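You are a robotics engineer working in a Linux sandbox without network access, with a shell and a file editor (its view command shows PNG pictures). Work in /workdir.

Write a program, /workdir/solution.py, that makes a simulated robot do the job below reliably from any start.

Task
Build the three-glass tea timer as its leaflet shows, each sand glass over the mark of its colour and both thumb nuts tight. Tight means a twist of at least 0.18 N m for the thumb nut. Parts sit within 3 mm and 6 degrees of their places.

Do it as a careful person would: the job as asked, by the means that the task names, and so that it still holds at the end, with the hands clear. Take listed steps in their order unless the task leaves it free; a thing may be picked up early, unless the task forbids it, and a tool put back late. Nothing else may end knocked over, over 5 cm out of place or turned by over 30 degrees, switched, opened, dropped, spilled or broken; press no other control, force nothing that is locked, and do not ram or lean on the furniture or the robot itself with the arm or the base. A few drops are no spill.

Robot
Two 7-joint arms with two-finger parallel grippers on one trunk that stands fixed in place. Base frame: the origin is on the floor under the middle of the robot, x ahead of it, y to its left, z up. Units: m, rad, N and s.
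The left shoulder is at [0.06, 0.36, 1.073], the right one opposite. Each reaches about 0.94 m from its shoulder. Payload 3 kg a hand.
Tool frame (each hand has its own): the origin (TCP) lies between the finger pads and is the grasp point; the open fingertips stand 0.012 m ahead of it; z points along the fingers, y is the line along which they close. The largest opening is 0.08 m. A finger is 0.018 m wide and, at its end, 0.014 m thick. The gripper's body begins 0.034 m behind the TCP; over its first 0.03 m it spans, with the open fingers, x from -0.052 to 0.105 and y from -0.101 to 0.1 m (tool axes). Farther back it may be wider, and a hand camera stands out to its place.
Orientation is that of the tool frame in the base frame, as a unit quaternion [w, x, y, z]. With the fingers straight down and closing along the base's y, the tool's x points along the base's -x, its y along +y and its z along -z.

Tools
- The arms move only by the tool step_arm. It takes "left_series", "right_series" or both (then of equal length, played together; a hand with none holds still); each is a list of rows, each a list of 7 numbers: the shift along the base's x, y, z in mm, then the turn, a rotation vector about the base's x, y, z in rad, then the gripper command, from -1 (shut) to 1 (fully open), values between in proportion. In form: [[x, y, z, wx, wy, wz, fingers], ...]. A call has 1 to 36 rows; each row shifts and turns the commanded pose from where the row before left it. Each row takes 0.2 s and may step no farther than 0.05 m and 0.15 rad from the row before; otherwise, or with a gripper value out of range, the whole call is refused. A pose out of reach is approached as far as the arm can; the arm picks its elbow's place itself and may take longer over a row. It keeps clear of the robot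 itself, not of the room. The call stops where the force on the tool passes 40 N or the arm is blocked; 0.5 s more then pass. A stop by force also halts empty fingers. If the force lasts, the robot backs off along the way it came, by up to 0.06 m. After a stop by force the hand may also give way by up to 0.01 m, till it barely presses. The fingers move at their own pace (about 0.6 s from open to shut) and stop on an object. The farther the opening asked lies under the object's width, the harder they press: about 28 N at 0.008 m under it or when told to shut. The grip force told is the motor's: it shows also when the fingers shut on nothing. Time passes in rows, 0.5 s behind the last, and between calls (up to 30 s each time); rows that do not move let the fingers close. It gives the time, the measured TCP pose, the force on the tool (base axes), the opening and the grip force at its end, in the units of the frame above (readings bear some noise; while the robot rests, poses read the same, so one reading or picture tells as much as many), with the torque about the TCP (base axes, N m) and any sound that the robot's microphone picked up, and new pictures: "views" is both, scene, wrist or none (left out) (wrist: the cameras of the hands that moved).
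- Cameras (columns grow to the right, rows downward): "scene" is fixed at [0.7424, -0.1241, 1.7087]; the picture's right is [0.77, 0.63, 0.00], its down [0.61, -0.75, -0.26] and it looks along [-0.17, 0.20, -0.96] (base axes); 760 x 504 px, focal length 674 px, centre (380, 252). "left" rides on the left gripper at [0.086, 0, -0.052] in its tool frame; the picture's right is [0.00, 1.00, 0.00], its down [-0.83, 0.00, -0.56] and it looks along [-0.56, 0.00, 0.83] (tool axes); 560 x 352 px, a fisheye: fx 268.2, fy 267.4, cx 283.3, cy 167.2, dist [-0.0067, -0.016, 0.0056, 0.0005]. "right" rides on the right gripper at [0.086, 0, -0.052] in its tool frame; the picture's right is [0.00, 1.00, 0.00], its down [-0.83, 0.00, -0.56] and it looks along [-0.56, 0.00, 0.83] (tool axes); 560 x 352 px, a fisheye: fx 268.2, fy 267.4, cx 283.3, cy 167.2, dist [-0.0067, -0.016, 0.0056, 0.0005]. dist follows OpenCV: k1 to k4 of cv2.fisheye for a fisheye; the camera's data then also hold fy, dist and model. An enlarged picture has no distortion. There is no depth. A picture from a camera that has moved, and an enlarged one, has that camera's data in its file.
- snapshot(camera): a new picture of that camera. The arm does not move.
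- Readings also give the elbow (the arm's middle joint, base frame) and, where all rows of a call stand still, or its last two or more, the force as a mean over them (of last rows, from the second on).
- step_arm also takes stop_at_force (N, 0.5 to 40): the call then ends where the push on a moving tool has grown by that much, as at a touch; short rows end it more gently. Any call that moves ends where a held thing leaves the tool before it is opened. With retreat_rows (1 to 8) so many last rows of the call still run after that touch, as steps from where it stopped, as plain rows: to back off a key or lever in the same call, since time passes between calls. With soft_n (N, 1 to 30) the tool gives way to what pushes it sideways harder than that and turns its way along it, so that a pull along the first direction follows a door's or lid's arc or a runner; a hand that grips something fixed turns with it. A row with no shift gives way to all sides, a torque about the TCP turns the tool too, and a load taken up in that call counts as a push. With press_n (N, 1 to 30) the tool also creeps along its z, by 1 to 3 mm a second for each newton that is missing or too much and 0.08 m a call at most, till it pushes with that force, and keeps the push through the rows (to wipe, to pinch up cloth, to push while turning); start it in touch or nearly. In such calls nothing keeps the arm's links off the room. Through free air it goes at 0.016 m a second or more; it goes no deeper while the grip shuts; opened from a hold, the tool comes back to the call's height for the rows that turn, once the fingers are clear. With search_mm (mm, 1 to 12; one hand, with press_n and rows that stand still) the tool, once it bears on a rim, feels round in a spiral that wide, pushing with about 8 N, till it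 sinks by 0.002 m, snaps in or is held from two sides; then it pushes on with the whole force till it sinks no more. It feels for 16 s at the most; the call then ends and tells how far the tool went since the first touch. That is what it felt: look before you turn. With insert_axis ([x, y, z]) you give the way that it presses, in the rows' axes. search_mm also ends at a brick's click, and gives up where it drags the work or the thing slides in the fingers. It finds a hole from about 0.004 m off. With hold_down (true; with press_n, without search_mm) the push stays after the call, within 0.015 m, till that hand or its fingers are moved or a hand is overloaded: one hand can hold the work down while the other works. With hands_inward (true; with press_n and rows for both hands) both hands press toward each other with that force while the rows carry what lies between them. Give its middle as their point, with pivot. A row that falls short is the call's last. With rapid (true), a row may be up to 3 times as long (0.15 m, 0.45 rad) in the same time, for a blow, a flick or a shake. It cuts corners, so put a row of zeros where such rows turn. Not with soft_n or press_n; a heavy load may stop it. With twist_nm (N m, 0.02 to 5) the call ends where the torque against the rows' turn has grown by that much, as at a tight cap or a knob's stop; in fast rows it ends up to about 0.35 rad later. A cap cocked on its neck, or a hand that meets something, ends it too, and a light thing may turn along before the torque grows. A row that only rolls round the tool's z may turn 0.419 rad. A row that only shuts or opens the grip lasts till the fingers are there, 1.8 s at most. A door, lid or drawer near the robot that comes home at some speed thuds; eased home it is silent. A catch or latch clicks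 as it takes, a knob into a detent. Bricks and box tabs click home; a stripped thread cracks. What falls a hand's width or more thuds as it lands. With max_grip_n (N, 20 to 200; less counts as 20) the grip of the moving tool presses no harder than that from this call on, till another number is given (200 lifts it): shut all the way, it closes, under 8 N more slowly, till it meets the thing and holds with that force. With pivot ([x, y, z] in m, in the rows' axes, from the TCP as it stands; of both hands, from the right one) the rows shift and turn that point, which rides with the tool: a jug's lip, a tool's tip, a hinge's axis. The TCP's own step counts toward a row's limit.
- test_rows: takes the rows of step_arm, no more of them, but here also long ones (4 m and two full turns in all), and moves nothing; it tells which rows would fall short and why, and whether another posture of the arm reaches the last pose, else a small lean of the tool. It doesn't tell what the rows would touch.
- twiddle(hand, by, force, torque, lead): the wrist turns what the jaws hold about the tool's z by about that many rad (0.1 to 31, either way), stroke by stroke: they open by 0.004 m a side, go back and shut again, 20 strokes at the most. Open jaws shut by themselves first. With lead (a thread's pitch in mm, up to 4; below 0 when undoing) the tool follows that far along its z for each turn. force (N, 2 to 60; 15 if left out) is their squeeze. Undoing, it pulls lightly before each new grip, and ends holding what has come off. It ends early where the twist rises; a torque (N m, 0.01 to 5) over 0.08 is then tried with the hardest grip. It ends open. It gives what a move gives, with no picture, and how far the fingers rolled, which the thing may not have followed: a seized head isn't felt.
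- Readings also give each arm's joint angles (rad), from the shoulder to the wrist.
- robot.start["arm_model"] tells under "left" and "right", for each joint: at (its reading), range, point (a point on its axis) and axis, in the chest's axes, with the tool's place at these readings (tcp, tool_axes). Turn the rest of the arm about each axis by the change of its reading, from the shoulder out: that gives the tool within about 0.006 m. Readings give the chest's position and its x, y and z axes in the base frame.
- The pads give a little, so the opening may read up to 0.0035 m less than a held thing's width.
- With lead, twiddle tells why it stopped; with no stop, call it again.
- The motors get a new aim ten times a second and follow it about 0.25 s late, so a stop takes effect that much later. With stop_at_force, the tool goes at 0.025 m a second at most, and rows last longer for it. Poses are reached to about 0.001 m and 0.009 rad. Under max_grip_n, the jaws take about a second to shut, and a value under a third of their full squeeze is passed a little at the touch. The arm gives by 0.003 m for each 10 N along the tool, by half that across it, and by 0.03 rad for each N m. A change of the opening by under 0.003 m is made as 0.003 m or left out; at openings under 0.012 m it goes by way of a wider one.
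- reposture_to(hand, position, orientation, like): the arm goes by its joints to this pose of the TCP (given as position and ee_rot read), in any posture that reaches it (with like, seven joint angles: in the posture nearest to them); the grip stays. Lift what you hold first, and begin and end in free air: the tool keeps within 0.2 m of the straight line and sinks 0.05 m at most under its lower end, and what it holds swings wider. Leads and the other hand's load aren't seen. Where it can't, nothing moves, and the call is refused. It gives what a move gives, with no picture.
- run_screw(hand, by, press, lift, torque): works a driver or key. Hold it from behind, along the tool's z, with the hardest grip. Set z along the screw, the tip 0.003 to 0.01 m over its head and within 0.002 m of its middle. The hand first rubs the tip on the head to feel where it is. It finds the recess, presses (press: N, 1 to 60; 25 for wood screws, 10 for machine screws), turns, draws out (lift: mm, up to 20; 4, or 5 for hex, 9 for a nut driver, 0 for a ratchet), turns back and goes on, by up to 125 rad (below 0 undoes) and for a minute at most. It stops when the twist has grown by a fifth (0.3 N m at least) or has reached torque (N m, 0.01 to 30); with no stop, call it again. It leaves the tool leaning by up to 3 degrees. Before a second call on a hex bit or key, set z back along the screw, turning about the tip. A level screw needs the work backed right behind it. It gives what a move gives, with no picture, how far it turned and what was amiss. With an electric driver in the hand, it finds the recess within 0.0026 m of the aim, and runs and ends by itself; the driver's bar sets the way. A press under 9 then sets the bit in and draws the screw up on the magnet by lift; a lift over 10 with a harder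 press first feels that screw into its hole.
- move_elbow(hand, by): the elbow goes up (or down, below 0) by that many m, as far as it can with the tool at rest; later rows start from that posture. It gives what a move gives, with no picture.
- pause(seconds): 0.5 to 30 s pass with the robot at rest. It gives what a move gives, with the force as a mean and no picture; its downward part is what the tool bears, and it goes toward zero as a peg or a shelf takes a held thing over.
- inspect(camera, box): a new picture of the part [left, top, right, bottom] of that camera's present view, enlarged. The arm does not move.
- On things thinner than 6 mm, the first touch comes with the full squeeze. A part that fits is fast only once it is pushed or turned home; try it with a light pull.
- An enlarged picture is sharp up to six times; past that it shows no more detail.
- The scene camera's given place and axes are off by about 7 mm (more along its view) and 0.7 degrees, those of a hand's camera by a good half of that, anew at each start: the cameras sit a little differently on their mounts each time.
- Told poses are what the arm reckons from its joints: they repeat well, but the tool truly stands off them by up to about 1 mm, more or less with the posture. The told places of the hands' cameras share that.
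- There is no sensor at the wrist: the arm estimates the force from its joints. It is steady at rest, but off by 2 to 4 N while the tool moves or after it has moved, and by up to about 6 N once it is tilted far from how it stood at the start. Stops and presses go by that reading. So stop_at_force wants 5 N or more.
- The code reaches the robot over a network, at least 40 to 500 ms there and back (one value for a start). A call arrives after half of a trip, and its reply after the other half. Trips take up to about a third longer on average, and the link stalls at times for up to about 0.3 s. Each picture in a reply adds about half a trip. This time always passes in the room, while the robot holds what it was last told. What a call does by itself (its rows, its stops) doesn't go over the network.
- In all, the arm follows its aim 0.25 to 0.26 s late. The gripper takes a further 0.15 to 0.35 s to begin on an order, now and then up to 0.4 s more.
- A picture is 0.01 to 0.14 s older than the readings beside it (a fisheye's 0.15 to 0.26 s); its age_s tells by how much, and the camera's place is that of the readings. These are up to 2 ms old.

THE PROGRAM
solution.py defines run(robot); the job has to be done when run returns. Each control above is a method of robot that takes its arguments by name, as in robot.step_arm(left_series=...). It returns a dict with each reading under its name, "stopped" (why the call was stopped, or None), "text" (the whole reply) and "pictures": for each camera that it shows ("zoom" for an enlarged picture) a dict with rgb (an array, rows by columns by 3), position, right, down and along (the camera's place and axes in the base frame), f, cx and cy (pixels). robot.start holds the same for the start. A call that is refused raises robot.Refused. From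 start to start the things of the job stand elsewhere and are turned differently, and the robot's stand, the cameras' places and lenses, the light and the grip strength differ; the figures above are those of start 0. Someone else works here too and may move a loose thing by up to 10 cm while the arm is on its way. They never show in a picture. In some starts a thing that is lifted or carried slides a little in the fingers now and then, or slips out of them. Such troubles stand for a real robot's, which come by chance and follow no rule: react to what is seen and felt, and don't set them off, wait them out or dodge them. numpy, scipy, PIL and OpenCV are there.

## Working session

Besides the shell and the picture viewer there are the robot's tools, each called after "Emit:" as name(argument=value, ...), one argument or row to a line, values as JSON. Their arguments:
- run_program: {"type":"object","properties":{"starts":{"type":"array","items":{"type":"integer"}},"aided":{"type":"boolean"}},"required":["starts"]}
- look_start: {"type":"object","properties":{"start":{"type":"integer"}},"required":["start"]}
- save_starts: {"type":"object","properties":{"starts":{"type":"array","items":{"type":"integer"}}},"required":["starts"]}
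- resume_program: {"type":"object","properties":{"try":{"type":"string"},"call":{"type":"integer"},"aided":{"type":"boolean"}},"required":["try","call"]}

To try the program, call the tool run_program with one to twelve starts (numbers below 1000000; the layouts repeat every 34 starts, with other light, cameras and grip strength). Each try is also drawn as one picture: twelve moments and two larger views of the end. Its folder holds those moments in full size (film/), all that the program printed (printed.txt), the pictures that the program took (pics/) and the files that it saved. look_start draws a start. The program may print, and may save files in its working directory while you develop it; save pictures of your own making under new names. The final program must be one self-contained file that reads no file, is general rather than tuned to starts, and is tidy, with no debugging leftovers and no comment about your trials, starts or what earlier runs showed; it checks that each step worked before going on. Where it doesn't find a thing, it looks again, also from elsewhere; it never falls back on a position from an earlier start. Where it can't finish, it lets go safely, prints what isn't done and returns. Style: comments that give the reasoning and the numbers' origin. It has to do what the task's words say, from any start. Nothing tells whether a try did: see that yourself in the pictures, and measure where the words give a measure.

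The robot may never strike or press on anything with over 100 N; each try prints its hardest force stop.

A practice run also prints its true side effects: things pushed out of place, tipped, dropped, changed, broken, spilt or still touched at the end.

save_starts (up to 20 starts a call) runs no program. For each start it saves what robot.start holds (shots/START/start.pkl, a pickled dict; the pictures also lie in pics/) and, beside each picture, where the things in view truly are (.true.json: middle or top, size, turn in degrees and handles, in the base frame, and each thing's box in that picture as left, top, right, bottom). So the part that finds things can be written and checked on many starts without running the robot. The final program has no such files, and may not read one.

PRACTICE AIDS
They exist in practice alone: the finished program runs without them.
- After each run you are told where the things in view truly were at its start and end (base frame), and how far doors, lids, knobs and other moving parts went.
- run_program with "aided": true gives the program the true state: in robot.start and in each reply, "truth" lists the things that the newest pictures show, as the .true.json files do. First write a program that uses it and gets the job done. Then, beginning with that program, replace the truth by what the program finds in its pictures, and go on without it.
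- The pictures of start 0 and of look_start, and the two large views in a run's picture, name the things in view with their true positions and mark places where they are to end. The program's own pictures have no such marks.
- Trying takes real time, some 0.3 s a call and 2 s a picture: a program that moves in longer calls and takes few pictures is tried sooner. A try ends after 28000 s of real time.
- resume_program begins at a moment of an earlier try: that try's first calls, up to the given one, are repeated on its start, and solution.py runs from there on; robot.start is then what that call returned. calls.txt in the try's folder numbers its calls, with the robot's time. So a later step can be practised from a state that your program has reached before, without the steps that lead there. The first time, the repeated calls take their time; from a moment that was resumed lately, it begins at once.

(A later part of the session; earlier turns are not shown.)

```bash
cd /workdir; cat dev/f_find.py; cat dev/g_plan.py
```

```text
# ---------------------------------------------------------------------------- the survey
# Shares of a part's outline that whole pictures bear out: 0.4 and more for the part, 0.3 at most for anything else.
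FOUND, SURELY_FOUND = 0.32, 0.45
CLUTTER_HEIGHT = 0.125      # other things count as being as tall as the syrup bottles
def grid_at(z, grid=GRID):
    return np.dstack([grid, np.full(grid.shape[:2], z)])


def blur(image, cells):
    return cv2.GaussianBlur(image.astype(np.float32), (0, 0), cells)


def table_colour(views):
    """The table is the large warm, bright area under the hands."""
    colours = np.vstack([view.rgb[::3, ::3].reshape(-1, 3) for view in views])
    red, green, blue = (colours + 6).T
    warm = (green > 1.15 * blue) & (red > 1.1 * green) & (green > np.median(green))
    return np.median(colours[warm], axis=0)


def table_height(views):
    """The level at which the table's rim and what lies on it fall together in all views."""
    levels, agreement = np.arange(0.55, 0.95, 0.008), []
    for z in levels:
        points, details = grid_at(z, GRID[::2, ::2]), []
        for view in views:
            wood, seen = view.at(points, "table")
            details.append((blur(wood, 1) - blur(wood, 3)) * seen)
        agreement.append((np.sum(details, axis=0) ** 2 - np.sum(np.square(details), axis=0)).sum())
    return levels[np.argmax(agreement)]


def disc(radius):
    return cv2.getStructuringElement(cv2.MORPH_ELLIPSE, (2 * int(radius / CELL) + 1,) * 2)


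def cells_around(radius):
    steps = CELL * np.arange(-int(radius / CELL) - 1, int(radius / CELL) + 2)
    return np.stack(np.meshgrid(steps, steps, indexing="ij"), axis=-1)


def mean_over(image, mask):
    return cv2.filter2D(image, -1, (mask / mask.sum()).astype(np.float32))


def placed(parts, x, y, yaw):
    """Parts that are given about the origin, turned and moved to a place on the table."""
    return moved(parts, np.r_[x, y, 0, 0, 0, np.radians(yaw)], np.zeros(3), np.eye(3))


class Survey:
    """Finds things in whole pictures from several places. Level slices through the room are
    filled with what the pictures show there; only at a thing's true height do they agree."""

    def __init__(self, views, table):
        self.views, self.table, self.slices = views, table, {}
        wood = cv2.morphologyEx((self.slice("table", table) > 0.4).astype(np.uint8), cv2.MORPH_OPEN, disc(0.009))
        _, labels, stats, _ = cv2.connectedComponentsWithStats(wood)
        bare = np.pad(labels == 1 + np.argmax(stats[1:, cv2.CC_STAT_AREA]), 30).astype(np.uint8)
        # Gaps of up to 16 cm in the bare wood are things on the table, not its rim.
        self.on_table = cv2.morphologyEx(bare, cv2.MORPH_CLOSE, disc(0.08))[30:-30, 30:-30]

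    def slice(self, stuff, z):
        key = stuff, round(z, 3)
        if key not in self.slices:
            like, seen = np.array([view.at(grid_at(z), stuff) for view in self.views]).transpose(1, 0, 2, 3)
            # The mean of roots counts a picture that dissents for more than one that agrees.
            self.slices[key] = np.float32((np.sqrt(like) * seen).sum(axis=0) / np.maximum(seen.sum(axis=0), 1.5)) ** 2
        return self.slices[key]

    def match(self, parts):
        """For each grid cell: how well the parts' slices are filled there, and not round them."""
        around = cells_around(max(np.abs(part.corners()[:, :2]).max() for part in parts) + 0.012)
        if parts[0].kind == "leaflet":      # only its foot is at one height: paper behind it, wood before it
            along, back, _ = np.moveaxis(grid_at(0, around) @ parts[0].R, -1, 0)
            strip = (np.abs(along) < LEAFLET[0] / 2) & (np.abs(back) < 0.025)
            return (mean_over(self.slice("paper", self.table), strip & (back > 0))
                    * mean_over(self.slice("table", self.table), strip & (back < 0)))
        scores = []
        for part in parts:
            for solid in part.solids:
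                if solid.stuff in ("walnut", "brass", *COLOURS) and solid.size > 0.012:
                    heights = part.p[2] + solid.corners @ part.R[2]
                    for z in np.arange(heights.max() - 0.004, heights.min(), -0.03):
                        outside = solid.outside((grid_at(z, around) - part.p) @ part.R)
                        layer = self.slice(solid.stuff, z)
                        scores.append(mean_over(layer, outside < 0.001) - mean_over(layer, np.abs(outside - 0.007) < 0.004))
        return np.mean(scores, axis=0)

    def find(self, model, yaws, known, judges=None, spread=(3, 3, 0, 0, 0, 3)):
        """The place where the model (parts about the origin, at their true heights) fits best,
        apart from the known parts, and the share of its outline that is borne out there."""
        scores = np.array([self.match(placed(model, 0, 0, yaw)) for yaw in yaws])
        best, found = np.where(cv2.dilate(self.on_table, disc(0.04)), scores.max(axis=0), -1), []
        for other in known:
            if other.kind == model[0].kind == "leaflet":
                best[np.linalg.norm(GRID - other.p[:2], axis=2) < 0.25] = -1
        for _ in range(12):
            cell = np.unravel_index(np.argmax(best), best.shape)
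            best[np.linalg.norm(GRID - GRID[cell], axis=2) < 0.022] = -1
            parts = placed(model, *GRID[cell], yaws[np.argmax(scores[:, cell[0], cell[1]])])
            if len(found) < 5 and not any(parts[0].runs_into(other) for other in known):
                found.append(fit(judges or self.views, parts, spread, known))
        return max(found, key=lambda result: result[1], default=(None, 0.0))

    def find_base(self, bench, **options):
        """The base with what is on it, or None. Its two ends look alike: it is taken to have turned least."""
        model = [part.seen_from(bench.base.p - up(self.table), bench.base.R) for part in bench.timer]
        timer, share = self.find(model, bench.base.yaw + np.arange(-90, 90, 6), (), **options)
        return timer[0] if share > FOUND else None

    def find_loose(self, seat, known):
        """A part for the seat, on its holder or on the table, or None."""
        best, most = None, FOUND
        for lift in sorted({HOLDER_LIFT[seat.kind], 0.0}, reverse=True):
            if most < SURELY_FOUND:
                model = [Part(seat.kind, up(self.table + lift), colour=seat.colour)]
                parts, share = self.find(model, np.arange(0, 180, 6) if seat.kind == "bar" else (0,), known)
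                if share > most:
                    best, most = parts[0], share
        return best

    def clutter(self, known):
        """Points over the cells where something else stands: far more pictures show it than bare wood."""
        standing = self.on_table > 0
        for height in (0.008, 0.025):
            points, votes = grid_at(self.table + height), 0
            for view in self.views:
                verdict = np.where(view.likeness("table") > 0.4, -1.5, 1).astype(np.float32)
                for part in known:
                    for solid in part.solids:
                        hull = cv2.convexHull(view.pixels(part.p + solid.surface @ part.R.T).round().astype(np.int32))
                        cv2.polylines(cv2.fillConvexPoly(verdict, hull, 0), [hull], True, 0, 5)
                votes = votes + sample(verdict, view.pixels(points)) * view.at(points, "table")[1]
            standing &= votes > 1.2
        standing = cv2.morphologyEx(standing.astype(np.uint8), cv2.MORPH_OPEN, disc(0.006))[::4, ::4] > 0
        return np.vstack([grid_at(self.table + height, GRID[::4, ::4])[standing] for height in np.linspace(0.02, CLUTTER_HEIGHT, 5)])

    def inventory(self, bench):
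        """The bench with everything but the timer found anew."""
        leaflets, loose = [], []
        while len(leaflets) < 2:
            parts, share = self.find([Part("leaflet", up(self.table))], np.arange(0, 360, 5), [*bench.timer, *leaflets], spread=(15, 15, 0, 0, 0, 3))
            if share < 0.28:        # wood and paper meet only along its foot, so less of it shows than of a part
                break
            leaflets += parts
        for seat in sorted(bench.empty_seats(), key=lambda seat: ("bar", "glass", "pillar", "nut").index(seat.kind)):      # plainest first
            loose += filter(None, [self.find_loose(seat, [*bench.timer, *leaflets, *loose])])
        holders = {part.kind: part for part in (*bench.fixtures, *holders_under(loose, self.table)) if part.kind != "leaflet"}
        bench = replace(bench, on_table=self.on_table, loose=tuple(loose), fixtures=(*leaflets, *holders.values()))
        return replace(bench, clutter=self.clutter(bench.things))


def holders_under(parts, table):
    """The holders hardly show against the table, but a full set of parts tells where theirs is."""
    for kind, count in (("pillar", 2), ("glass", 3), ("bar", 1)):
        group = [part for part in parts if part.kind == kind and part.p[2] > table + HOLDER_LIFT[kind] / 2]
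        if len(group) == count:
            middle = np.mean([part.p for part in group], axis=0)
            outermost = max(group, key=lambda part: flat_distance(part.p, middle))
            yield Part(f"{kind} holder", np.r_[middle[:2], table], turn_z(outermost.yaw if count == 1 else heading(outermost.p - middle)))


def marks_seen(view, base, side):
    """The colours of the marks on that long side of the base, in the order of the pockets, or nothing."""
    patch = np.array([(x, side * BASE_SIZE[1] / 2, BASE_SIZE[2] / 2 + z) for x in np.linspace(-0.008, 0.008, 5) for z in (-0.002, 0, 0.002)])
    points = base.p + (patch + np.outer((-1, 0, 1), [POCKET_X, 0, 0])[:, None]) @ base.R.T
    shown = {colour: np.prod(view.at(points, colour), axis=0).mean(axis=1) for colour in COLOURS}
    best, second = sorted(itertools.permutations(COLOURS), key=lambda order: -sum(shown[c][k] for k, c in enumerate(order)))[:2]
    return best if sum(shown[best[k]][k] - shown[second[k]][k] for k in range(3)) > 0.5 else ()


# ---------------------------------------------------------------------------- planning
# Costs count risk: next to nothing for a roomy, upright grasp, about 2 at the limit of reach or room.
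TILTS = (0, -12, 12, -20, 20, -28, 28, -33, -38, -44, -50)
OFFSETS = {"base": [(0, -ROD_X), (0, ROD_X)], "bar": [(x, 0) for x in (0, -0.025, 0.025, -0.05, 0.05)]}
CENTRED = (0, 0)
SET_DOWN_COST = {"nut": 1.5, "bar": 2.5, "glass": 4.0, "pillar": 5.0, "base": 2.5}      # slim things may topple
HOPELESS = 1000.0
STROKE = 270.0      # of the wrist's 300 degrees


def grasps(arm, part, tilt, offset, table):
    """The hand poses of that tilt which hold the part, offset from its middle along and across the hand's
    view. Round parts are taken from any side, the bar across, and the base by a rod, closing along its length."""
    tip = max(HANDLING[part.kind].tip, table + 0.002 - part.p[2])
    height = tip + FINGERTIP * np.cos(np.radians(tilt)) + FINGER_WIDTH / 2 * abs(np.sin(np.radians(tilt)))
    yaws = arm.yaws_for(part.p, part.yaw + 90 * (part.kind == "base"), 180)
    if part.kind not in OFFSETS:
        yaws += arm.yaws_for(part.p, heading(part.p - arm.shoulder), 15)
    return [Pose(part.p + turn_z(yaw) @ [*offset, height], yaw, tilt) for yaw in yaws]


def stroke_start(arm, p):
    """The yaw from which the wrist has a whole stroke before it, clockwise."""
    return heading(p - arm.shoulder) + np.mean(arm.yaw_range) + STROKE / 2


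@dataclass(frozen=True)
class Move:
    """One part carried by one hand, to a seat or to a free place on the table."""
    cost: float = HOPELESS
    arm: Arm = None
    offset: tuple = CENTRED
    part: Part = None
    pick: Pose = None
    target: Part = None
    place: Pose = None
    seat: Seat = None

    def done_on(self, bench):
        return bench.without(self.part).plus(self.target, self.seat)


def cost_of(moves):
    return sum(move.cost for move in moves)


class Planner:
    def __init__(self, arms):
        self.arms = arms
        self.active = None      # the arm that is over the table
        self.snags = []         # arms and poses that didn't work out

    def pose_cost(self, bench, arm, pose, opening, rise, enough=HOPELESS):
        """The cost of working at the pose and going straight up from it."""
        stretch = arm.stretch(pose)
        if not LEAST_STRETCH < stretch < FULL_STRETCH:
            return HOPELESS
        stretch = max(stretch, arm.stretch(pose.shifted(up(rise))))
        cost = 2 * ramp(stretch, EASY_STRETCH, FULL_STRETCH) ** 2 if stretch < FULL_STRETCH else HOPELESS
        cost += abs(pose.yaw - heading(pose.p - arm.shoulder)) / 1500
        cost += 3 * sum(other is arm and flat_distance(snag.p, pose.p) < 0.02 and abs(wrap(snag.yaw - pose.yaw, 180)) < 35
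                        for other, snag in self.snags)
        if cost >= enough:
            return HOPELESS
        gap = min(arm.clearance(pose, opening, bench.balls), arm.lowest_point(pose) - bench.table - 0.003)
        return cost + 4 * ramp(-gap, -0.007, 0) ** 2 + 0.15 * ramp(-gap, -0.03, -0.007) if gap > 0 else HOPELESS

    def best_grasp(self, bench, arm, part, tilt, offset, rise):
        """The cheapest pose that holds the part; the bench is without it."""
        best, opening = (HOPELESS, None), HANDLING[part.kind].opening
        own = heading(part.p - arm.shoulder)
        bench = replace(bench, fixtures=tuple(f for f in bench.fixtures if f.kind != "bar holder")) if part.kind == "bar" else bench
        for pose in sorted(grasps(arm, part, tilt, offset, bench.table), key=lambda pose: abs(pose.yaw - own)):
            if abs(pose.yaw - own) / 1500 >= best[0]:
                break
            cost = self.pose_cost(bench, arm, pose, opening, rise, best[0])
            if cost < best[0] and arm.clearance(pose, opening, as_balls(part.surface())) > 0.004:
                best = cost, pose
        return best

    def screwing(self, bench, arm, nut):
        """Cost and first pose of whole strokes on the nut; the arm has to press too, so not at full stretch."""
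        poses = grasps(arm, nut, 0, CENTRED, bench.table)
        if arm.stretch(poses[0]) > 0.70:
            return HOPELESS, None
        others = bench.without(bench.base)
        cost = max(self.pose_cost(others, arm, pose, HANDLING["nut"].opening, 0.03) for pose in poses[::2])
        return cost, replace(poses[0], yaw=stroke_start(arm, nut.p))

    def carry(self, bench, part, target, seat=None):
        """The cheapest way to take the part to the target. It stays upright, so the tilt stays too."""
        best, rest, look = Move(), bench.without(part), HANDLING[part.kind].look
        holder = next((arm for arm in self.arms if arm.load and part not in bench.things), None)
        ways = [(holder.aim.tilt, holder, CENTRED)] if holder else itertools.product(TILTS, self.arms, OFFSETS.get(part.kind, [CENTRED]))
        for tilt, arm, offset in ways:
            # Leaning forward brings the camera down toward the table; leaning back lifts it.
            cost = (tilt != 0) * 0.3 + abs(tilt) / 50 + max(tilt - 20, 0) / 15 + 25 * abs(offset[0]) + 0.2 * (arm is not self.active)
            if cost >= best.cost or (seat and seat.kind == "nut" and abs(tilt) > 3):
                continue
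            pick_cost, pick = (0.0, None) if holder else self.best_grasp(rest, arm, part, tilt, offset, look)
            if cost + pick_cost >= best.cost:
                continue
            if seat and seat.kind == "nut":
                place_cost, place = self.screwing(rest, arm, target)
            else:
                place_cost, place = self.best_grasp(rest, arm, target, tilt, offset, bench.table + HOVER - target.p[2] if seat else look)
            if cost + pick_cost + place_cost < best.cost:
                best = Move(cost + pick_cost + place_cost, arm, offset, part, pick, target, place, seat)
        return best

    def places(self, bench, part, count):
        """Free places for the part on the table: roomy, within easy reach of both arms, not far off."""
        rest, long, grid = bench.without(part), part.kind in ("base", "bar"), grid_at(bench.table, GRID[::4, ::4])
        half_width, options = np.abs(part.solids[0].corners[:, 1]).max(), []
        for yaw in range(0, 180, 30) if long else (0,):
            points = grid[:, :, None] + np.outer((-ROD_X, 0, ROD_X) if long else (0,), turn_z(yaw)[:, 0])
            gap = rest.room_at(points).min(axis=2) - half_width
            far = np.max([np.linalg.norm((points - arm.shoulder)[..., :2], axis=3) for arm in self.arms], axis=(0, 3))
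            score = np.minimum(gap, 0.06) - 0.4 * np.maximum(far - 0.74, 0) - 0.03 * np.linalg.norm((grid - part.p)[..., :2], axis=2)
            options += [(score[cell], yaw, grid[cell]) for cell in zip(*np.nonzero(gap > 0.015))]
        chosen = []
        for _, yaw, p in sorted(options, key=lambda option: -option[0]):
            if len(chosen) < count and all(flat_distance(p, other.p) + 0.001 * abs(wrap(yaw - other.yaw, 180)) > 0.05 for other in chosen):
                chosen.append(Part(part.kind, p, turn_z(yaw), part.colour))
        return chosen

    def route(self, bench, part, seat):
        """The moves that get the part into the seat: one, or two with a fresh grasp between them."""
        best, extra = [self.carry(bench, part, bench.on(seat), seat)], SET_DOWN_COST[part.kind]
        for place in self.places(bench, part, 3) if cost_of(best) > extra + 1 else ():
            first = self.carry(bench, part, place)
            if first.cost + extra < cost_of(best):
                moves = [replace(first, cost=first.cost + extra), self.carry(first.done_on(bench), place, bench.on(seat), seat)]
                best = min(best, moves, key=cost_of)
        return best

    def step(self, bench, held=None):
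        """The cheapest moves that fill the next seats, starting with the held part if there is one."""
        seats, best = bench.next_seats(), [Move(3 * HOPELESS)]
        for part, seat in itertools.product([held] if held else bench.loose, seats):
            if part.name == seat.name:
                moves = self.route(bench, part, seat)
                if len(seats) > 1 and cost_of(moves) < min(cost_of(best), HOPELESS):
                    moves += self.step(bench.without(part).plus(part, seat))
                best = min(best, moves, key=lambda moves: cost_of(moves) + HOPELESS * (moves[0].arm is None))
        return best

    def job_cost(self, bench, enough=HOPELESS):
        cost = 0.0
        while bench.empty_seats() and cost < enough:
            moves = self.step(bench)
            cost += cost_of(moves)
            for move in moves if cost < enough else ():
                bench = move.done_on(bench)
        return cost

    def base_move(self, bench):
        """The move of the base that makes the rest of the job easiest, or None if it best stays."""
        best, least = None, self.job_cost(bench) - SET_DOWN_COST["base"]
        for place in self.places(bench, bench.base, 10):
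            if least < 3:       # hardly any job costs less
                break
            move = self.carry(bench, bench.base, place)
            cost = move.cost + self.job_cost(move.done_on(bench), least - move.cost) if move.cost < least else HOPELESS
            if cost < min(least, HOPELESS / 2):
                best, least = move, cost
        return best

    def side_view(self, bench, side):
        """The arm and pose that look most squarely at one long side of the base, or None."""
        normal, face = side * bench.base.R[:, 1], bench.base.point(0, side * BASE_SIZE[1] / 2, BASE_SIZE[2] / 2)
        best, least = None, HOPELESS
        for arm, back, height, tilt in itertools.product(self.arms, (0.1, 0.06, 0.02), (0.16, 0.2, 0.25), (0, -30)):
            for yaw in arm.yaws_for(face, heading(-normal), 45):
                pose = Pose(face + back * normal + up(height), yaw, tilt)
                ray = unit(face - pose.p - pose.R @ CAMERA_AT)
                ahead = CAMERA_AXES @ (ray @ pose.R)
                if ahead[2] > 0.85 and -0.45 < ahead[1] < 0.2:      # in the picture, and short of the fingers
                    cost = 4 * (1 + ray @ normal) + abs(tilt) / 100 + 0.5 * (arm is not self.active)
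                    cost += self.pose_cost(bench, arm, pose, 0.04, 0.0, least - cost)
                    if cost < least:
                        best, least = (arm, pose), cost
        return best

    def way(self, bench, arm, goal):
        """Up, across and down, no higher than it takes for hand and load to clear everything by 2 cm."""
        things = cKDTree(bench.balls[:, :3])
        opening = max(arm["width"], 0.04 * (arm.fingers + 1))

        def clear(pose):
            load = pose.p + arm.load.surface()[::3] @ pose.R.T if arm.load else pose.p[None]
            return (arm.clearance(pose, opening, bench.balls) > 0.02 and things.query(load)[0].min() > 0.02
                    and load[:, 2].min() > bench.table + 0.02)

        for z in goal.p[2] + np.arange(0, 0.4, 0.015):
            start = arm.aim.at_height(max(z, arm.aim.p[2]))
            across = [arm.within_reach(pose) for pose in (start, *start.steps_to(goal.at_height(z), 0.03, 7.5))]
            if all(clear(pose) for pose in across):
                break
        return [*across, goal]
```

```bash
cd /workdir; cat dev/h_job.py
```

```text
# ---------------------------------------------------------------------------- the job
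# Where the survey is taken from: x, tilt, and y for each hand. It is moved a little each time it is repeated.
STATIONS = [(0.42, -15, {"left": 0.28, "right": -0.08}), (0.57, -10, {"left": 0.14, "right": -0.24}),
            (0.70, 0, {"left": 0.26, "right": -0.08})]
STATION_SHIFTS = [(0, 0, 0, 0), (0.04, -0.05, 0.01, 25), (-0.04, 0.04, 0.03, -25), (0.02, 0.08, 0.05, 0)]     # x, y, z, yaw
SURVEY_Z, PARK = 1.1, (0.33, 0.38, 1.2)
SEEN = 0.45     # share of an outline in a close picture: 0.6 and more where the part is there
# Where to try a part that has missed its seat: mm along and across the camera's view, which is less sure along it.
PROBES = [(0, 0), (0, 0), (1.5, 0), (-1.5, 0), (0, 1.5), (0, -1.5), (3, 0), (-3, 0)]
# The rod stands 8 mm proud of the bar, and the mouth of the nut takes up 2 of them.
NUT_TRAVEL = 0.006
# A hand that is sent on past a touch presses with about this much.
STIFFNESS = 1850.0      # N/m
TIGHT = 0.22            # N m: the 0.18 asked for, and twice the noise of the mean reading


class Job:
    def __init__(self, robot):
        self.arms = [Arm(robot, "left"), Arm(robot, "right")]
        self.planner = Planner(self.arms)
        self.bench = None
        self.calibrated = set()
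        self.surveys = 0
        self.site_checked = False
        self.turned = {}        # for each nut's seat: how far the nut has been screwed on,
        self.twists = {}        # and in the end how tight it is

    # ------------------------------------------------------------------------ getting about
    def use(self, arm):
        """One arm works at a time; the other waits beside the trunk."""
        for other in self.arms:
            waiting = Pose(np.array(PARK) * [1, np.sign(other.shoulder[1]), 1])
            if other is not arm and np.linalg.norm(other.aim.p - waiting.p) > 0.01:
                other.fly(waiting)
        self.planner.active = arm

    def travel(self, arm, goal):
        self.use(arm)
        stop = arm.move(*self.planner.way(self.bench, arm, goal), step=0.03)
        self.check_hold(arm)
        if stop or np.linalg.norm(arm.position - goal.p) > 0.006:
            arm.take_measured_as_aim()
            self.planner.snags.append((arm, goal))
            raise Lost(f"the {arm.name} hand did not get where it should ({stop or 'out of reach'})")

    def check_hold(self, arm):
        if arm.load and not arm.holds(HANDLING[arm.load.kind].width):
            name, arm.load = arm.load.name, None
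            raise Lost(f"the {name} is not in the fingers")

    # ------------------------------------------------------------------------ looking
    def take_stock(self):
        """Find everything anew, and calibrate the cameras if that is still to do."""
        *shift, yaw = STATION_SHIFTS[self.surveys % len(STATION_SHIFTS)]
        self.surveys += 1
        views = []
        for arm in sorted(self.arms, key=lambda arm: arm is not self.planner.active):
            self.use(arm)
            for x, tilt, y in STATIONS:
                arm.fly(Pose(np.add((x, y[arm.name], SURVEY_Z), shift), yaw, tilt))
                arm.ask_opening(0.0)        # shut fingers hide least
                views.append(look(arm))
            if arm.table_colour is None:
                arm.table_colour = table_colour(views[-len(STATIONS):])
        if len(self.calibrated) < len(self.arms):
            self.calibrate_cameras(views, yaw)
        survey = Survey(views, self.bench.table)
        base = survey.find_base(self.bench)
        if base is None:
            raise Lost("the base is not to be seen")
        self.bench = survey.inventory(self.bench.plus(base))
        self.site_checked = False

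    def calibrate_cameras(self, views, yaw):
        survey = Survey(views, table_height(views))
        self.bench = Bench(survey.table, survey.on_table, Part("base", up(survey.table)))
        # As yet the two cameras disagree by up to 1 cm, so one of them judges.
        base = survey.find_base(self.bench, judges=views[-len(STATIONS):], spread=(6, 6, 6, 0, 0, 3))
        if base is None:
            raise Lost("the base is not to be seen")
        heights = []
        for arm in sorted(self.arms, key=lambda arm: arm is not self.planner.active):
            self.use(arm)
            outward = (base.p - arm.shoulder) * [1, 1, 0]
            spot = base.p - unit(outward) * max(np.linalg.norm(outward) - 0.73, 0)
            own, way = heading(outward), np.sign(np.mean(arm.yaw_range))
            arm.fly(Pose(spot + up(0.35), own))
            close = [look(arm, Part("pads", arm.position, arm.orientation).corners())]
            for height, swing in ((0.29, -80), (0.2, 0), (0.2, 80), (0.2, 160)):        # the rods are 0.126 tall
                arm.move(Pose(spot + up(height), own + way * swing + yaw / 2))
                close.append(look(arm, base.corners(), 0.02))
            base, share = calibrate(arm, close, base)
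            if share < 0.62:        # a true fit gets 0.7 and more, a false one 0.55 at most
                raise Lost(f"the {arm.name} camera could not be calibrated")
            heights.append(base.p[2])
        self.calibrated = set(self.arms)
        self.bench = replace(self.bench, table=np.mean(heights), base=base)

    def around(self, arm, parts):
        """What may hide the parts."""
        return [thing for thing in self.bench.things if thing not in parts] + ([arm.held] if arm.load else [])

    def see_timer(self, arm, view):
        """Measure the timer anew. Gives whether it was there."""
        timer, share = fit([view], self.bench.timer, (2.5, 2.5, 0.5, 0, 0, 1.5), self.around(arm, self.bench.timer))
        if share > SEEN:
            self.bench = self.bench.plus(timer[0])
        return share > SEEN

    def see_load(self, arm, view):
        """Measure how the part sits in the fingers: as it was grasped, unless it has plainly slid."""
        frame = turn_z(arm.aim.yaw)
        firm, slid = (fit([view], [arm.held], spread, pivot=arm.position, frame=frame)
                      for spread in ((0.7, 0.3, 1.5, 0.5, 0.7, 0.5), (3, 0.5, 7, 1, 7, 1)))
        [part], share = slid if slid[1] > firm[1] + 0.1 else firm
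        if share > SEEN:
            arm.load = part.seen_from(arm.position, arm.orientation)

    def follow_timer(self, arm):
        """Look for the timer round where it was, with whatever the hand holds."""
        views, was = [], self.bench.base.p
        for dx, dy in ((-0.1, 0.08), (0.0, 0.0), (-0.1, -0.08)):
            self.travel(arm, arm.within_reach(replace(arm.aim, p=was + [dx, dy, 0.33])))
            views.append(look(arm))
        base = Survey(views, self.bench.table).find_base(self.bench)
        if base is None:
            raise Lost("the base is not where it was")
        self.bench = self.bench.plus(base)

    def read_marks(self):
        sights = {side: self.planner.side_view(self.bench, side) for side in (-1, 1)}
        for side in sorted(filter(sights.get, sights), key=lambda side: sights[side][0] is not self.planner.active):
            arm, pose = sights[side]
            self.travel(arm, pose)
            view = look(arm, self.bench.base.corners())
            marks = marks_seen(view, self.bench.base, side) if self.see_timer(arm, view) else ()
            if marks:
                self.bench = replace(self.bench, marks=marks)
                return
            self.planner.snags.append((arm, pose))
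        raise Lost("the colour marks could not be read")

    # ------------------------------------------------------------------------ moving parts
    def pick(self, move):
        arm, part, how = move.arm, move.part, HANDLING[move.part.kind]
        self.use(arm)
        arm.ask_opening(how.opening)
        self.travel(arm, move.pick.shifted(up(how.look)))
        view = look(arm, part.corners(), 0.02)
        parts = self.bench.timer if part.kind == "base" else [part]
        [found, *_], share = fit([view], parts, (4, 4, 0.5, 0, 0, 3 * (part.kind in ("bar", "base"))), self.around(arm, parts))
        if share < SEEN:
            raise Lost(f"the {part.name} is not where it was")
        grasp = min(grasps(arm, found, move.pick.tilt, move.offset, self.bench.table), key=lambda pose: abs(pose.yaw - move.pick.yaw))
        arm.move(grasp.shifted(up(how.look)))
        if arm.lower(how.look) > 0.002:
            self.planner.snags.append((arm, grasp))
            arm.move(grasp.shifted(up(how.look)), step=0.01)
            raise Lost(f"the fingers met something on their way down to the {part.name}")
        arm.settle(grasp)
        arm.set_opening(0.0)
        if not arm.holds(how.width):
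            self.planner.snags.append((arm, grasp))
            self.let_go(arm, how)
            raise Lost(f"the {part.name} was not caught")
        arm.load = found.seen_from(grasp.p, grasp.R)
        self.bench = self.bench.without(part)
        arm.move(arm.aim.shifted(up(how.look)), step=0.008)
        self.check_hold(arm)

    def let_go(self, arm, how):
        arm.load = None
        arm.set_opening(how.opening)
        arm.move(arm.aim.shifted(up(how.look)), step=0.01)

    def put_down(self, move):
        arm, target = move.arm, move.target
        self.travel(arm, arm.pose_for(target, move.place.yaw).shifted(up(0.02)))
        arm.lower(0.024)
        self.check_hold(arm)
        self.bench = self.bench.plus(replace(target, R=turn_z(arm.held.yaw)))
        self.let_go(arm, HANDLING[target.kind])

    def line_up(self, move):
        """Measure the timer and the held part from over its seat. Gives whether the timer was there."""
        arm = move.arm
        hover = arm.pose_for(self.bench.on(move.seat, HOVER), move.place.yaw)
        if move.seat.kind == "bar":     # it would hide the timer, so it is held off to one side
            sides = [hover.shifted(up(0.03) + turn_z(hover.yaw) @ [0, y, 0]) for y in (-0.1, 0.1, -0.07, 0.07)]
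            hover = min(sides, key=lambda pose: self.planner.pose_cost(self.bench, arm, pose, BAR_SIZE[1], 0.0).__round__())
        self.travel(arm, hover)
        view = look(arm, np.vstack([self.bench.base.corners(), arm.held.corners()]))
        self.see_load(arm, view)
        return self.see_timer(arm, view)

    def fit_in(self, move):
        arm, seat, how = move.arm, move.seat, HANDLING[move.seat.kind]
        for probe in PROBES:
            if not self.line_up(move):
                return self.follow_timer(arm)
            offset = turn_z(move.place.yaw) @ [*probe, 0] / 1000
            hover, ready = (arm.pose_for(self.bench.on(seat, height), move.place.yaw).shifted(offset) for height in (HOVER, how.entry + 0.004))
            arm.move(hover.at_height(arm.aim.p[2]), hover, step=0.02)
            seated = arm.lower(hover.p[2] - ready.p[2]) < 0.001
            if seated:
                arm.settle(ready, arm.load.p)
                seated = self.start_nut(arm, seat) if seat.kind == "nut" else self.push_home(arm, how)
            self.check_hold(arm)
            if seated:
                self.bench = self.bench.plus(arm.held, seat)
                return self.leave_seated(arm, seat)
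            arm.move(arm.aim.at_height(hover.p[2]), step=0.01)
        self.planner.snags.append((arm, move.place))

    def push_home(self, arm, how):
        """From 4 mm over the entry, slowly through it, then 2 mm past the seat. Gives whether it got there."""
        return arm.lower(0.009, step=0.002) < 0.002 and arm.lower(how.entry - how.rest - 0.003) < 0.0045

    def leave_seated(self, arm, seat):
        if seat.kind == "nut":
            arm.load, self.turned[seat] = None, STROKE
            return
        self.let_go(arm, HANDLING[seat.kind])
        view = look(arm, self.bench.base.corners())
        self.see_timer(arm, view)
        part = self.bench.timer[-1]
        [found], share = fit([view], [part], (1, 1, 3, 1, 1, 1), self.around(arm, [part]))
        if share < SEEN or np.linalg.norm(found.p - part.p) > 0.003:
            self.bench = replace(self.bench, filled=self.bench.filled[:-1])
            raise Lost(f"the {seat.name} is not in its seat")

    # ------------------------------------------------------------------------ the nuts
    def start_nut(self, arm, seat):
        """Set the nut on its rod, give it one stroke and try it with a light pull. Gives whether it has caught."""
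        arm.lower(0.011, step=0.002)
        arm.move(arm.aim.shifted(up(-0.001)))
        nut, start = arm.load.carried_by(arm.aim.p, arm.aim.R), arm.aim.yaw
        stroke = [arm.pose_for(nut, start - angle).shifted(up(-NUT_PITCH * angle / 360)) for angle in np.linspace(0, STROKE, 37)[1:]]
        arm.move(*stroke, turn=8)
        arm.move(stroke[-1].shifted(up(0.007)), step=0.002)
        rod = self.bench.base.point(seat.x, 0, ROD_TOP)
        view = look(arm, self.bench.base.corners())
        [base, *_], share = fit([view], self.bench.timer, (1, 1, 4, 1, 1.5, 2), self.around(arm, self.bench.timer), rod, self.bench.base.R)
        caught = share > SEEN and base.point(seat.x, 0, ROD_TOP)[2] - rod[2] > 0.002
        if caught:
            arm.move(stroke[-1].shifted(up(0.001)), step=0.002)
        return caught

    def nut_pose(self, arm, seat):
        """The grasp on the nut, as high as it still stands, with a whole stroke before it."""
        nut = self.bench.on(seat, BAR_TOP + max(NUT_TRAVEL - NUT_PITCH * self.turned[seat] / 360, 0))
        return replace(grasps(arm, nut, 0, CENTRED, self.bench.table)[0], yaw=stroke_start(arm, nut.p))

    def regrip(self, arm, seat):
        grasp = self.nut_pose(arm, seat)
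        arm.set_opening(0.036)
        arm.move(replace(arm.aim, yaw=grasp.yaw), turn=20 if abs(arm.aim.tilt) < 0.01 else 7)
        arm.settle(grasp)
        arm.set_opening(0.0)
        if not arm.holds(HANDLING["nut"].width):
            self.let_go(arm, HANDLING["nut"])
            raise Lost("the nut was not caught")

    def turned_along(self, arm, seat, most):
        """Measure the timer while its nut is held. Gives how far it has turned with it."""
        timer = [part for part in self.bench.timer if part.kind != "nut"]
        rod, view = self.bench.base.point(seat.x, 0, BAR_TOP), look(arm)
        best, found = SEEN, None
        for angle in np.arange(0, most + 10, 10):
            guess = moved(timer, np.r_[0, 0, 0, 0, 0, -np.radians(angle)], rod, np.eye(3))
            [base, *_], share = fit([view], guess, (1.5, 1.5, 0.3, 0, 0, 4), pivot=rod)
            if share > best:
                best, found = share, base
            if best > 0.65:
                break
        if found is None:
            self.let_go(arm, HANDLING["nut"])
            raise Lost("the timer is not where it was")
        along = wrap(self.bench.base.yaw - found.yaw)
        self.bench = self.bench.plus(found)
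        return along

    def free_swing(self, seat):
        """How far the timer could turn along with the nut without touching anything."""
        others, rod = self.bench.without(self.bench.base), self.bench.base.point(seat.x)
        for angle in range(20, 50, 5):
            [base] = moved([self.bench.base], np.r_[0, 0, 0, 0, 0, -np.radians(angle)], rod, np.eye(3))
            if others.room_at(base.surface()).min() < 0.008:
                break
        return angle - 5

    def roll(self, arm, angle, turn=20):
        arm.move(replace(arm.aim.shifted(up(-NUT_PITCH * angle / 360)), yaw=arm.aim.yaw - angle), turn=turn)

    def roll_back(self, arm, seat, angle):
        """Unpressed, the timer follows a snug nut back to where it stood."""
        if angle > 3:
            self.roll(arm, -angle, turn=5)
            [base] = moved([self.bench.base], np.r_[0, 0, 0, 0, 0, np.radians(angle)], self.bench.base.point(seat.x), np.eye(3))
            self.bench = self.bench.plus(base)
            self.turned_along(arm, seat, angle)

    def run_down(self, arm, seat):
        """Screw the nut on till it is snug. Its twist is too small to feel, but under a press of 7 N
        the timer then turns along, at about 0.12 N m. So the strokes shorten toward the end."""
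        whole, swing = 360 * NUT_TRAVEL / NUT_PITCH, self.free_swing(seat)
        while self.turned[seat] < whole + 720:
            stroke = np.clip((whole - self.turned[seat]) / 3, swing, STROKE)
            if arm.aim.yaw - stroke < self.nut_pose(arm, seat).yaw - STROKE - 1 or arm.fingers > -1:
                self.regrip(arm, seat)
            arm.move(arm.aim.shifted(up(-7 / STIFFNESS)))
            self.roll(arm, stroke)
            arm.move(arm.aim.shifted(up(7 / STIFFNESS)))
            along = self.turned_along(arm, seat, stroke)
            self.turned[seat] += stroke - along
            if along > 6:
                return self.roll_back(arm, seat, along)

    def mean_twist(self, arm):
        """One reading is off by about 0.085 N m, the mean of 24 by 0.017."""
        return np.mean([arm.call("pause", seconds=0.5)[f"{arm.name}_moment"][2] for _ in range(24)])

    def pull_tight(self, arm, seat):
        """Only its friction on the table holds the timer, with 0.0135 N m for each N of press. A press
        of more than 0.83 of the squeeze would slide the fingers down the nut. Gives the twist reached."""
        self.regrip(arm, seat)
        depth = min(0.83 * arm["grip_force"], 25) / STIFFNESS
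        arm.move(arm.aim.shifted(up(-depth)), step=0.003)
        before = self.mean_twist(arm)
        self.roll(arm, 25, turn=3)
        twist = abs(self.mean_twist(arm) - before)
        arm.move(arm.aim.shifted(up(depth)), step=0.004)
        self.roll_back(arm, seat, self.turned_along(arm, seat, 25))
        return twist

    def tighten(self, seat):
        arm = self.planner.active
        if flat_distance(arm.position, self.bench.on(seat).p) > 0.005:      # it was called away
            rest = replace(self.bench, filled=tuple(other for other in self.bench.filled if other != seat))
            arm = min(self.arms, key=lambda arm: self.planner.screwing(rest, arm, self.bench.on(seat))[0])
            self.use(arm)
            arm.ask_opening(HANDLING["nut"].opening)
            self.travel(arm, self.nut_pose(arm, seat).shifted(up(0.03)))
            self.turned_along(arm, seat, 0)
            arm.move(self.nut_pose(arm, seat).shifted(up(0.03)))
            arm.lower(0.03)
        self.run_down(arm, seat)
        for _ in range(4):
            twist = self.pull_tight(arm, seat)
            if twist > TIGHT:
                break
        self.twists[seat] = twist
        self.let_go(arm, HANDLING["nut"])

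    # ------------------------------------------------------------------------ all of it
    def left_to_do(self):
        if self.bench is None:
            return ["anything"]
        return ([f"fit the {seat.name}" for seat in self.bench.empty_seats()]
                + ["tighten a nut" for seat in self.turned if seat not in self.twists])

    def next_step(self):
        slack = [seat for seat in self.turned if seat not in self.twists]
        holder = next((arm for arm in self.arms if arm.load), None)
        if slack:
            return self.tighten(slack[0])
        move = None
        if not holder and not self.site_checked:
            self.site_checked, move = True, self.planner.base_move(self.bench)
        if not move and not self.bench.marks and self.bench.next_seats()[0].kind == "glass":
            return self.read_marks()
        move = move or self.planner.step(self.bench, holder and holder.held)[0]
        if move.arm is None:
            raise Lost(f"no {self.bench.next_seats()[0].name} is to be seen within reach")
        if not holder:
            self.pick(move)
        return self.fit_in(move) if move.seat else self.put_down(move)

    def work(self):
        lost = True
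        for _ in range(40):     # it takes a dozen steps when nothing goes amiss
            try:
                if lost:
                    self.take_stock()
                lost = False
                self.next_step()
            except Lost as trouble:
                print(f"Looking again: {trouble}.")
                lost = True
            if not self.left_to_do() or self.surveys > 8:
                break


def run(robot):
    job = Job(robot)
    job.work()
    job.use(None)
    print("Not done:", job.left_to_do(), job.twists)
```

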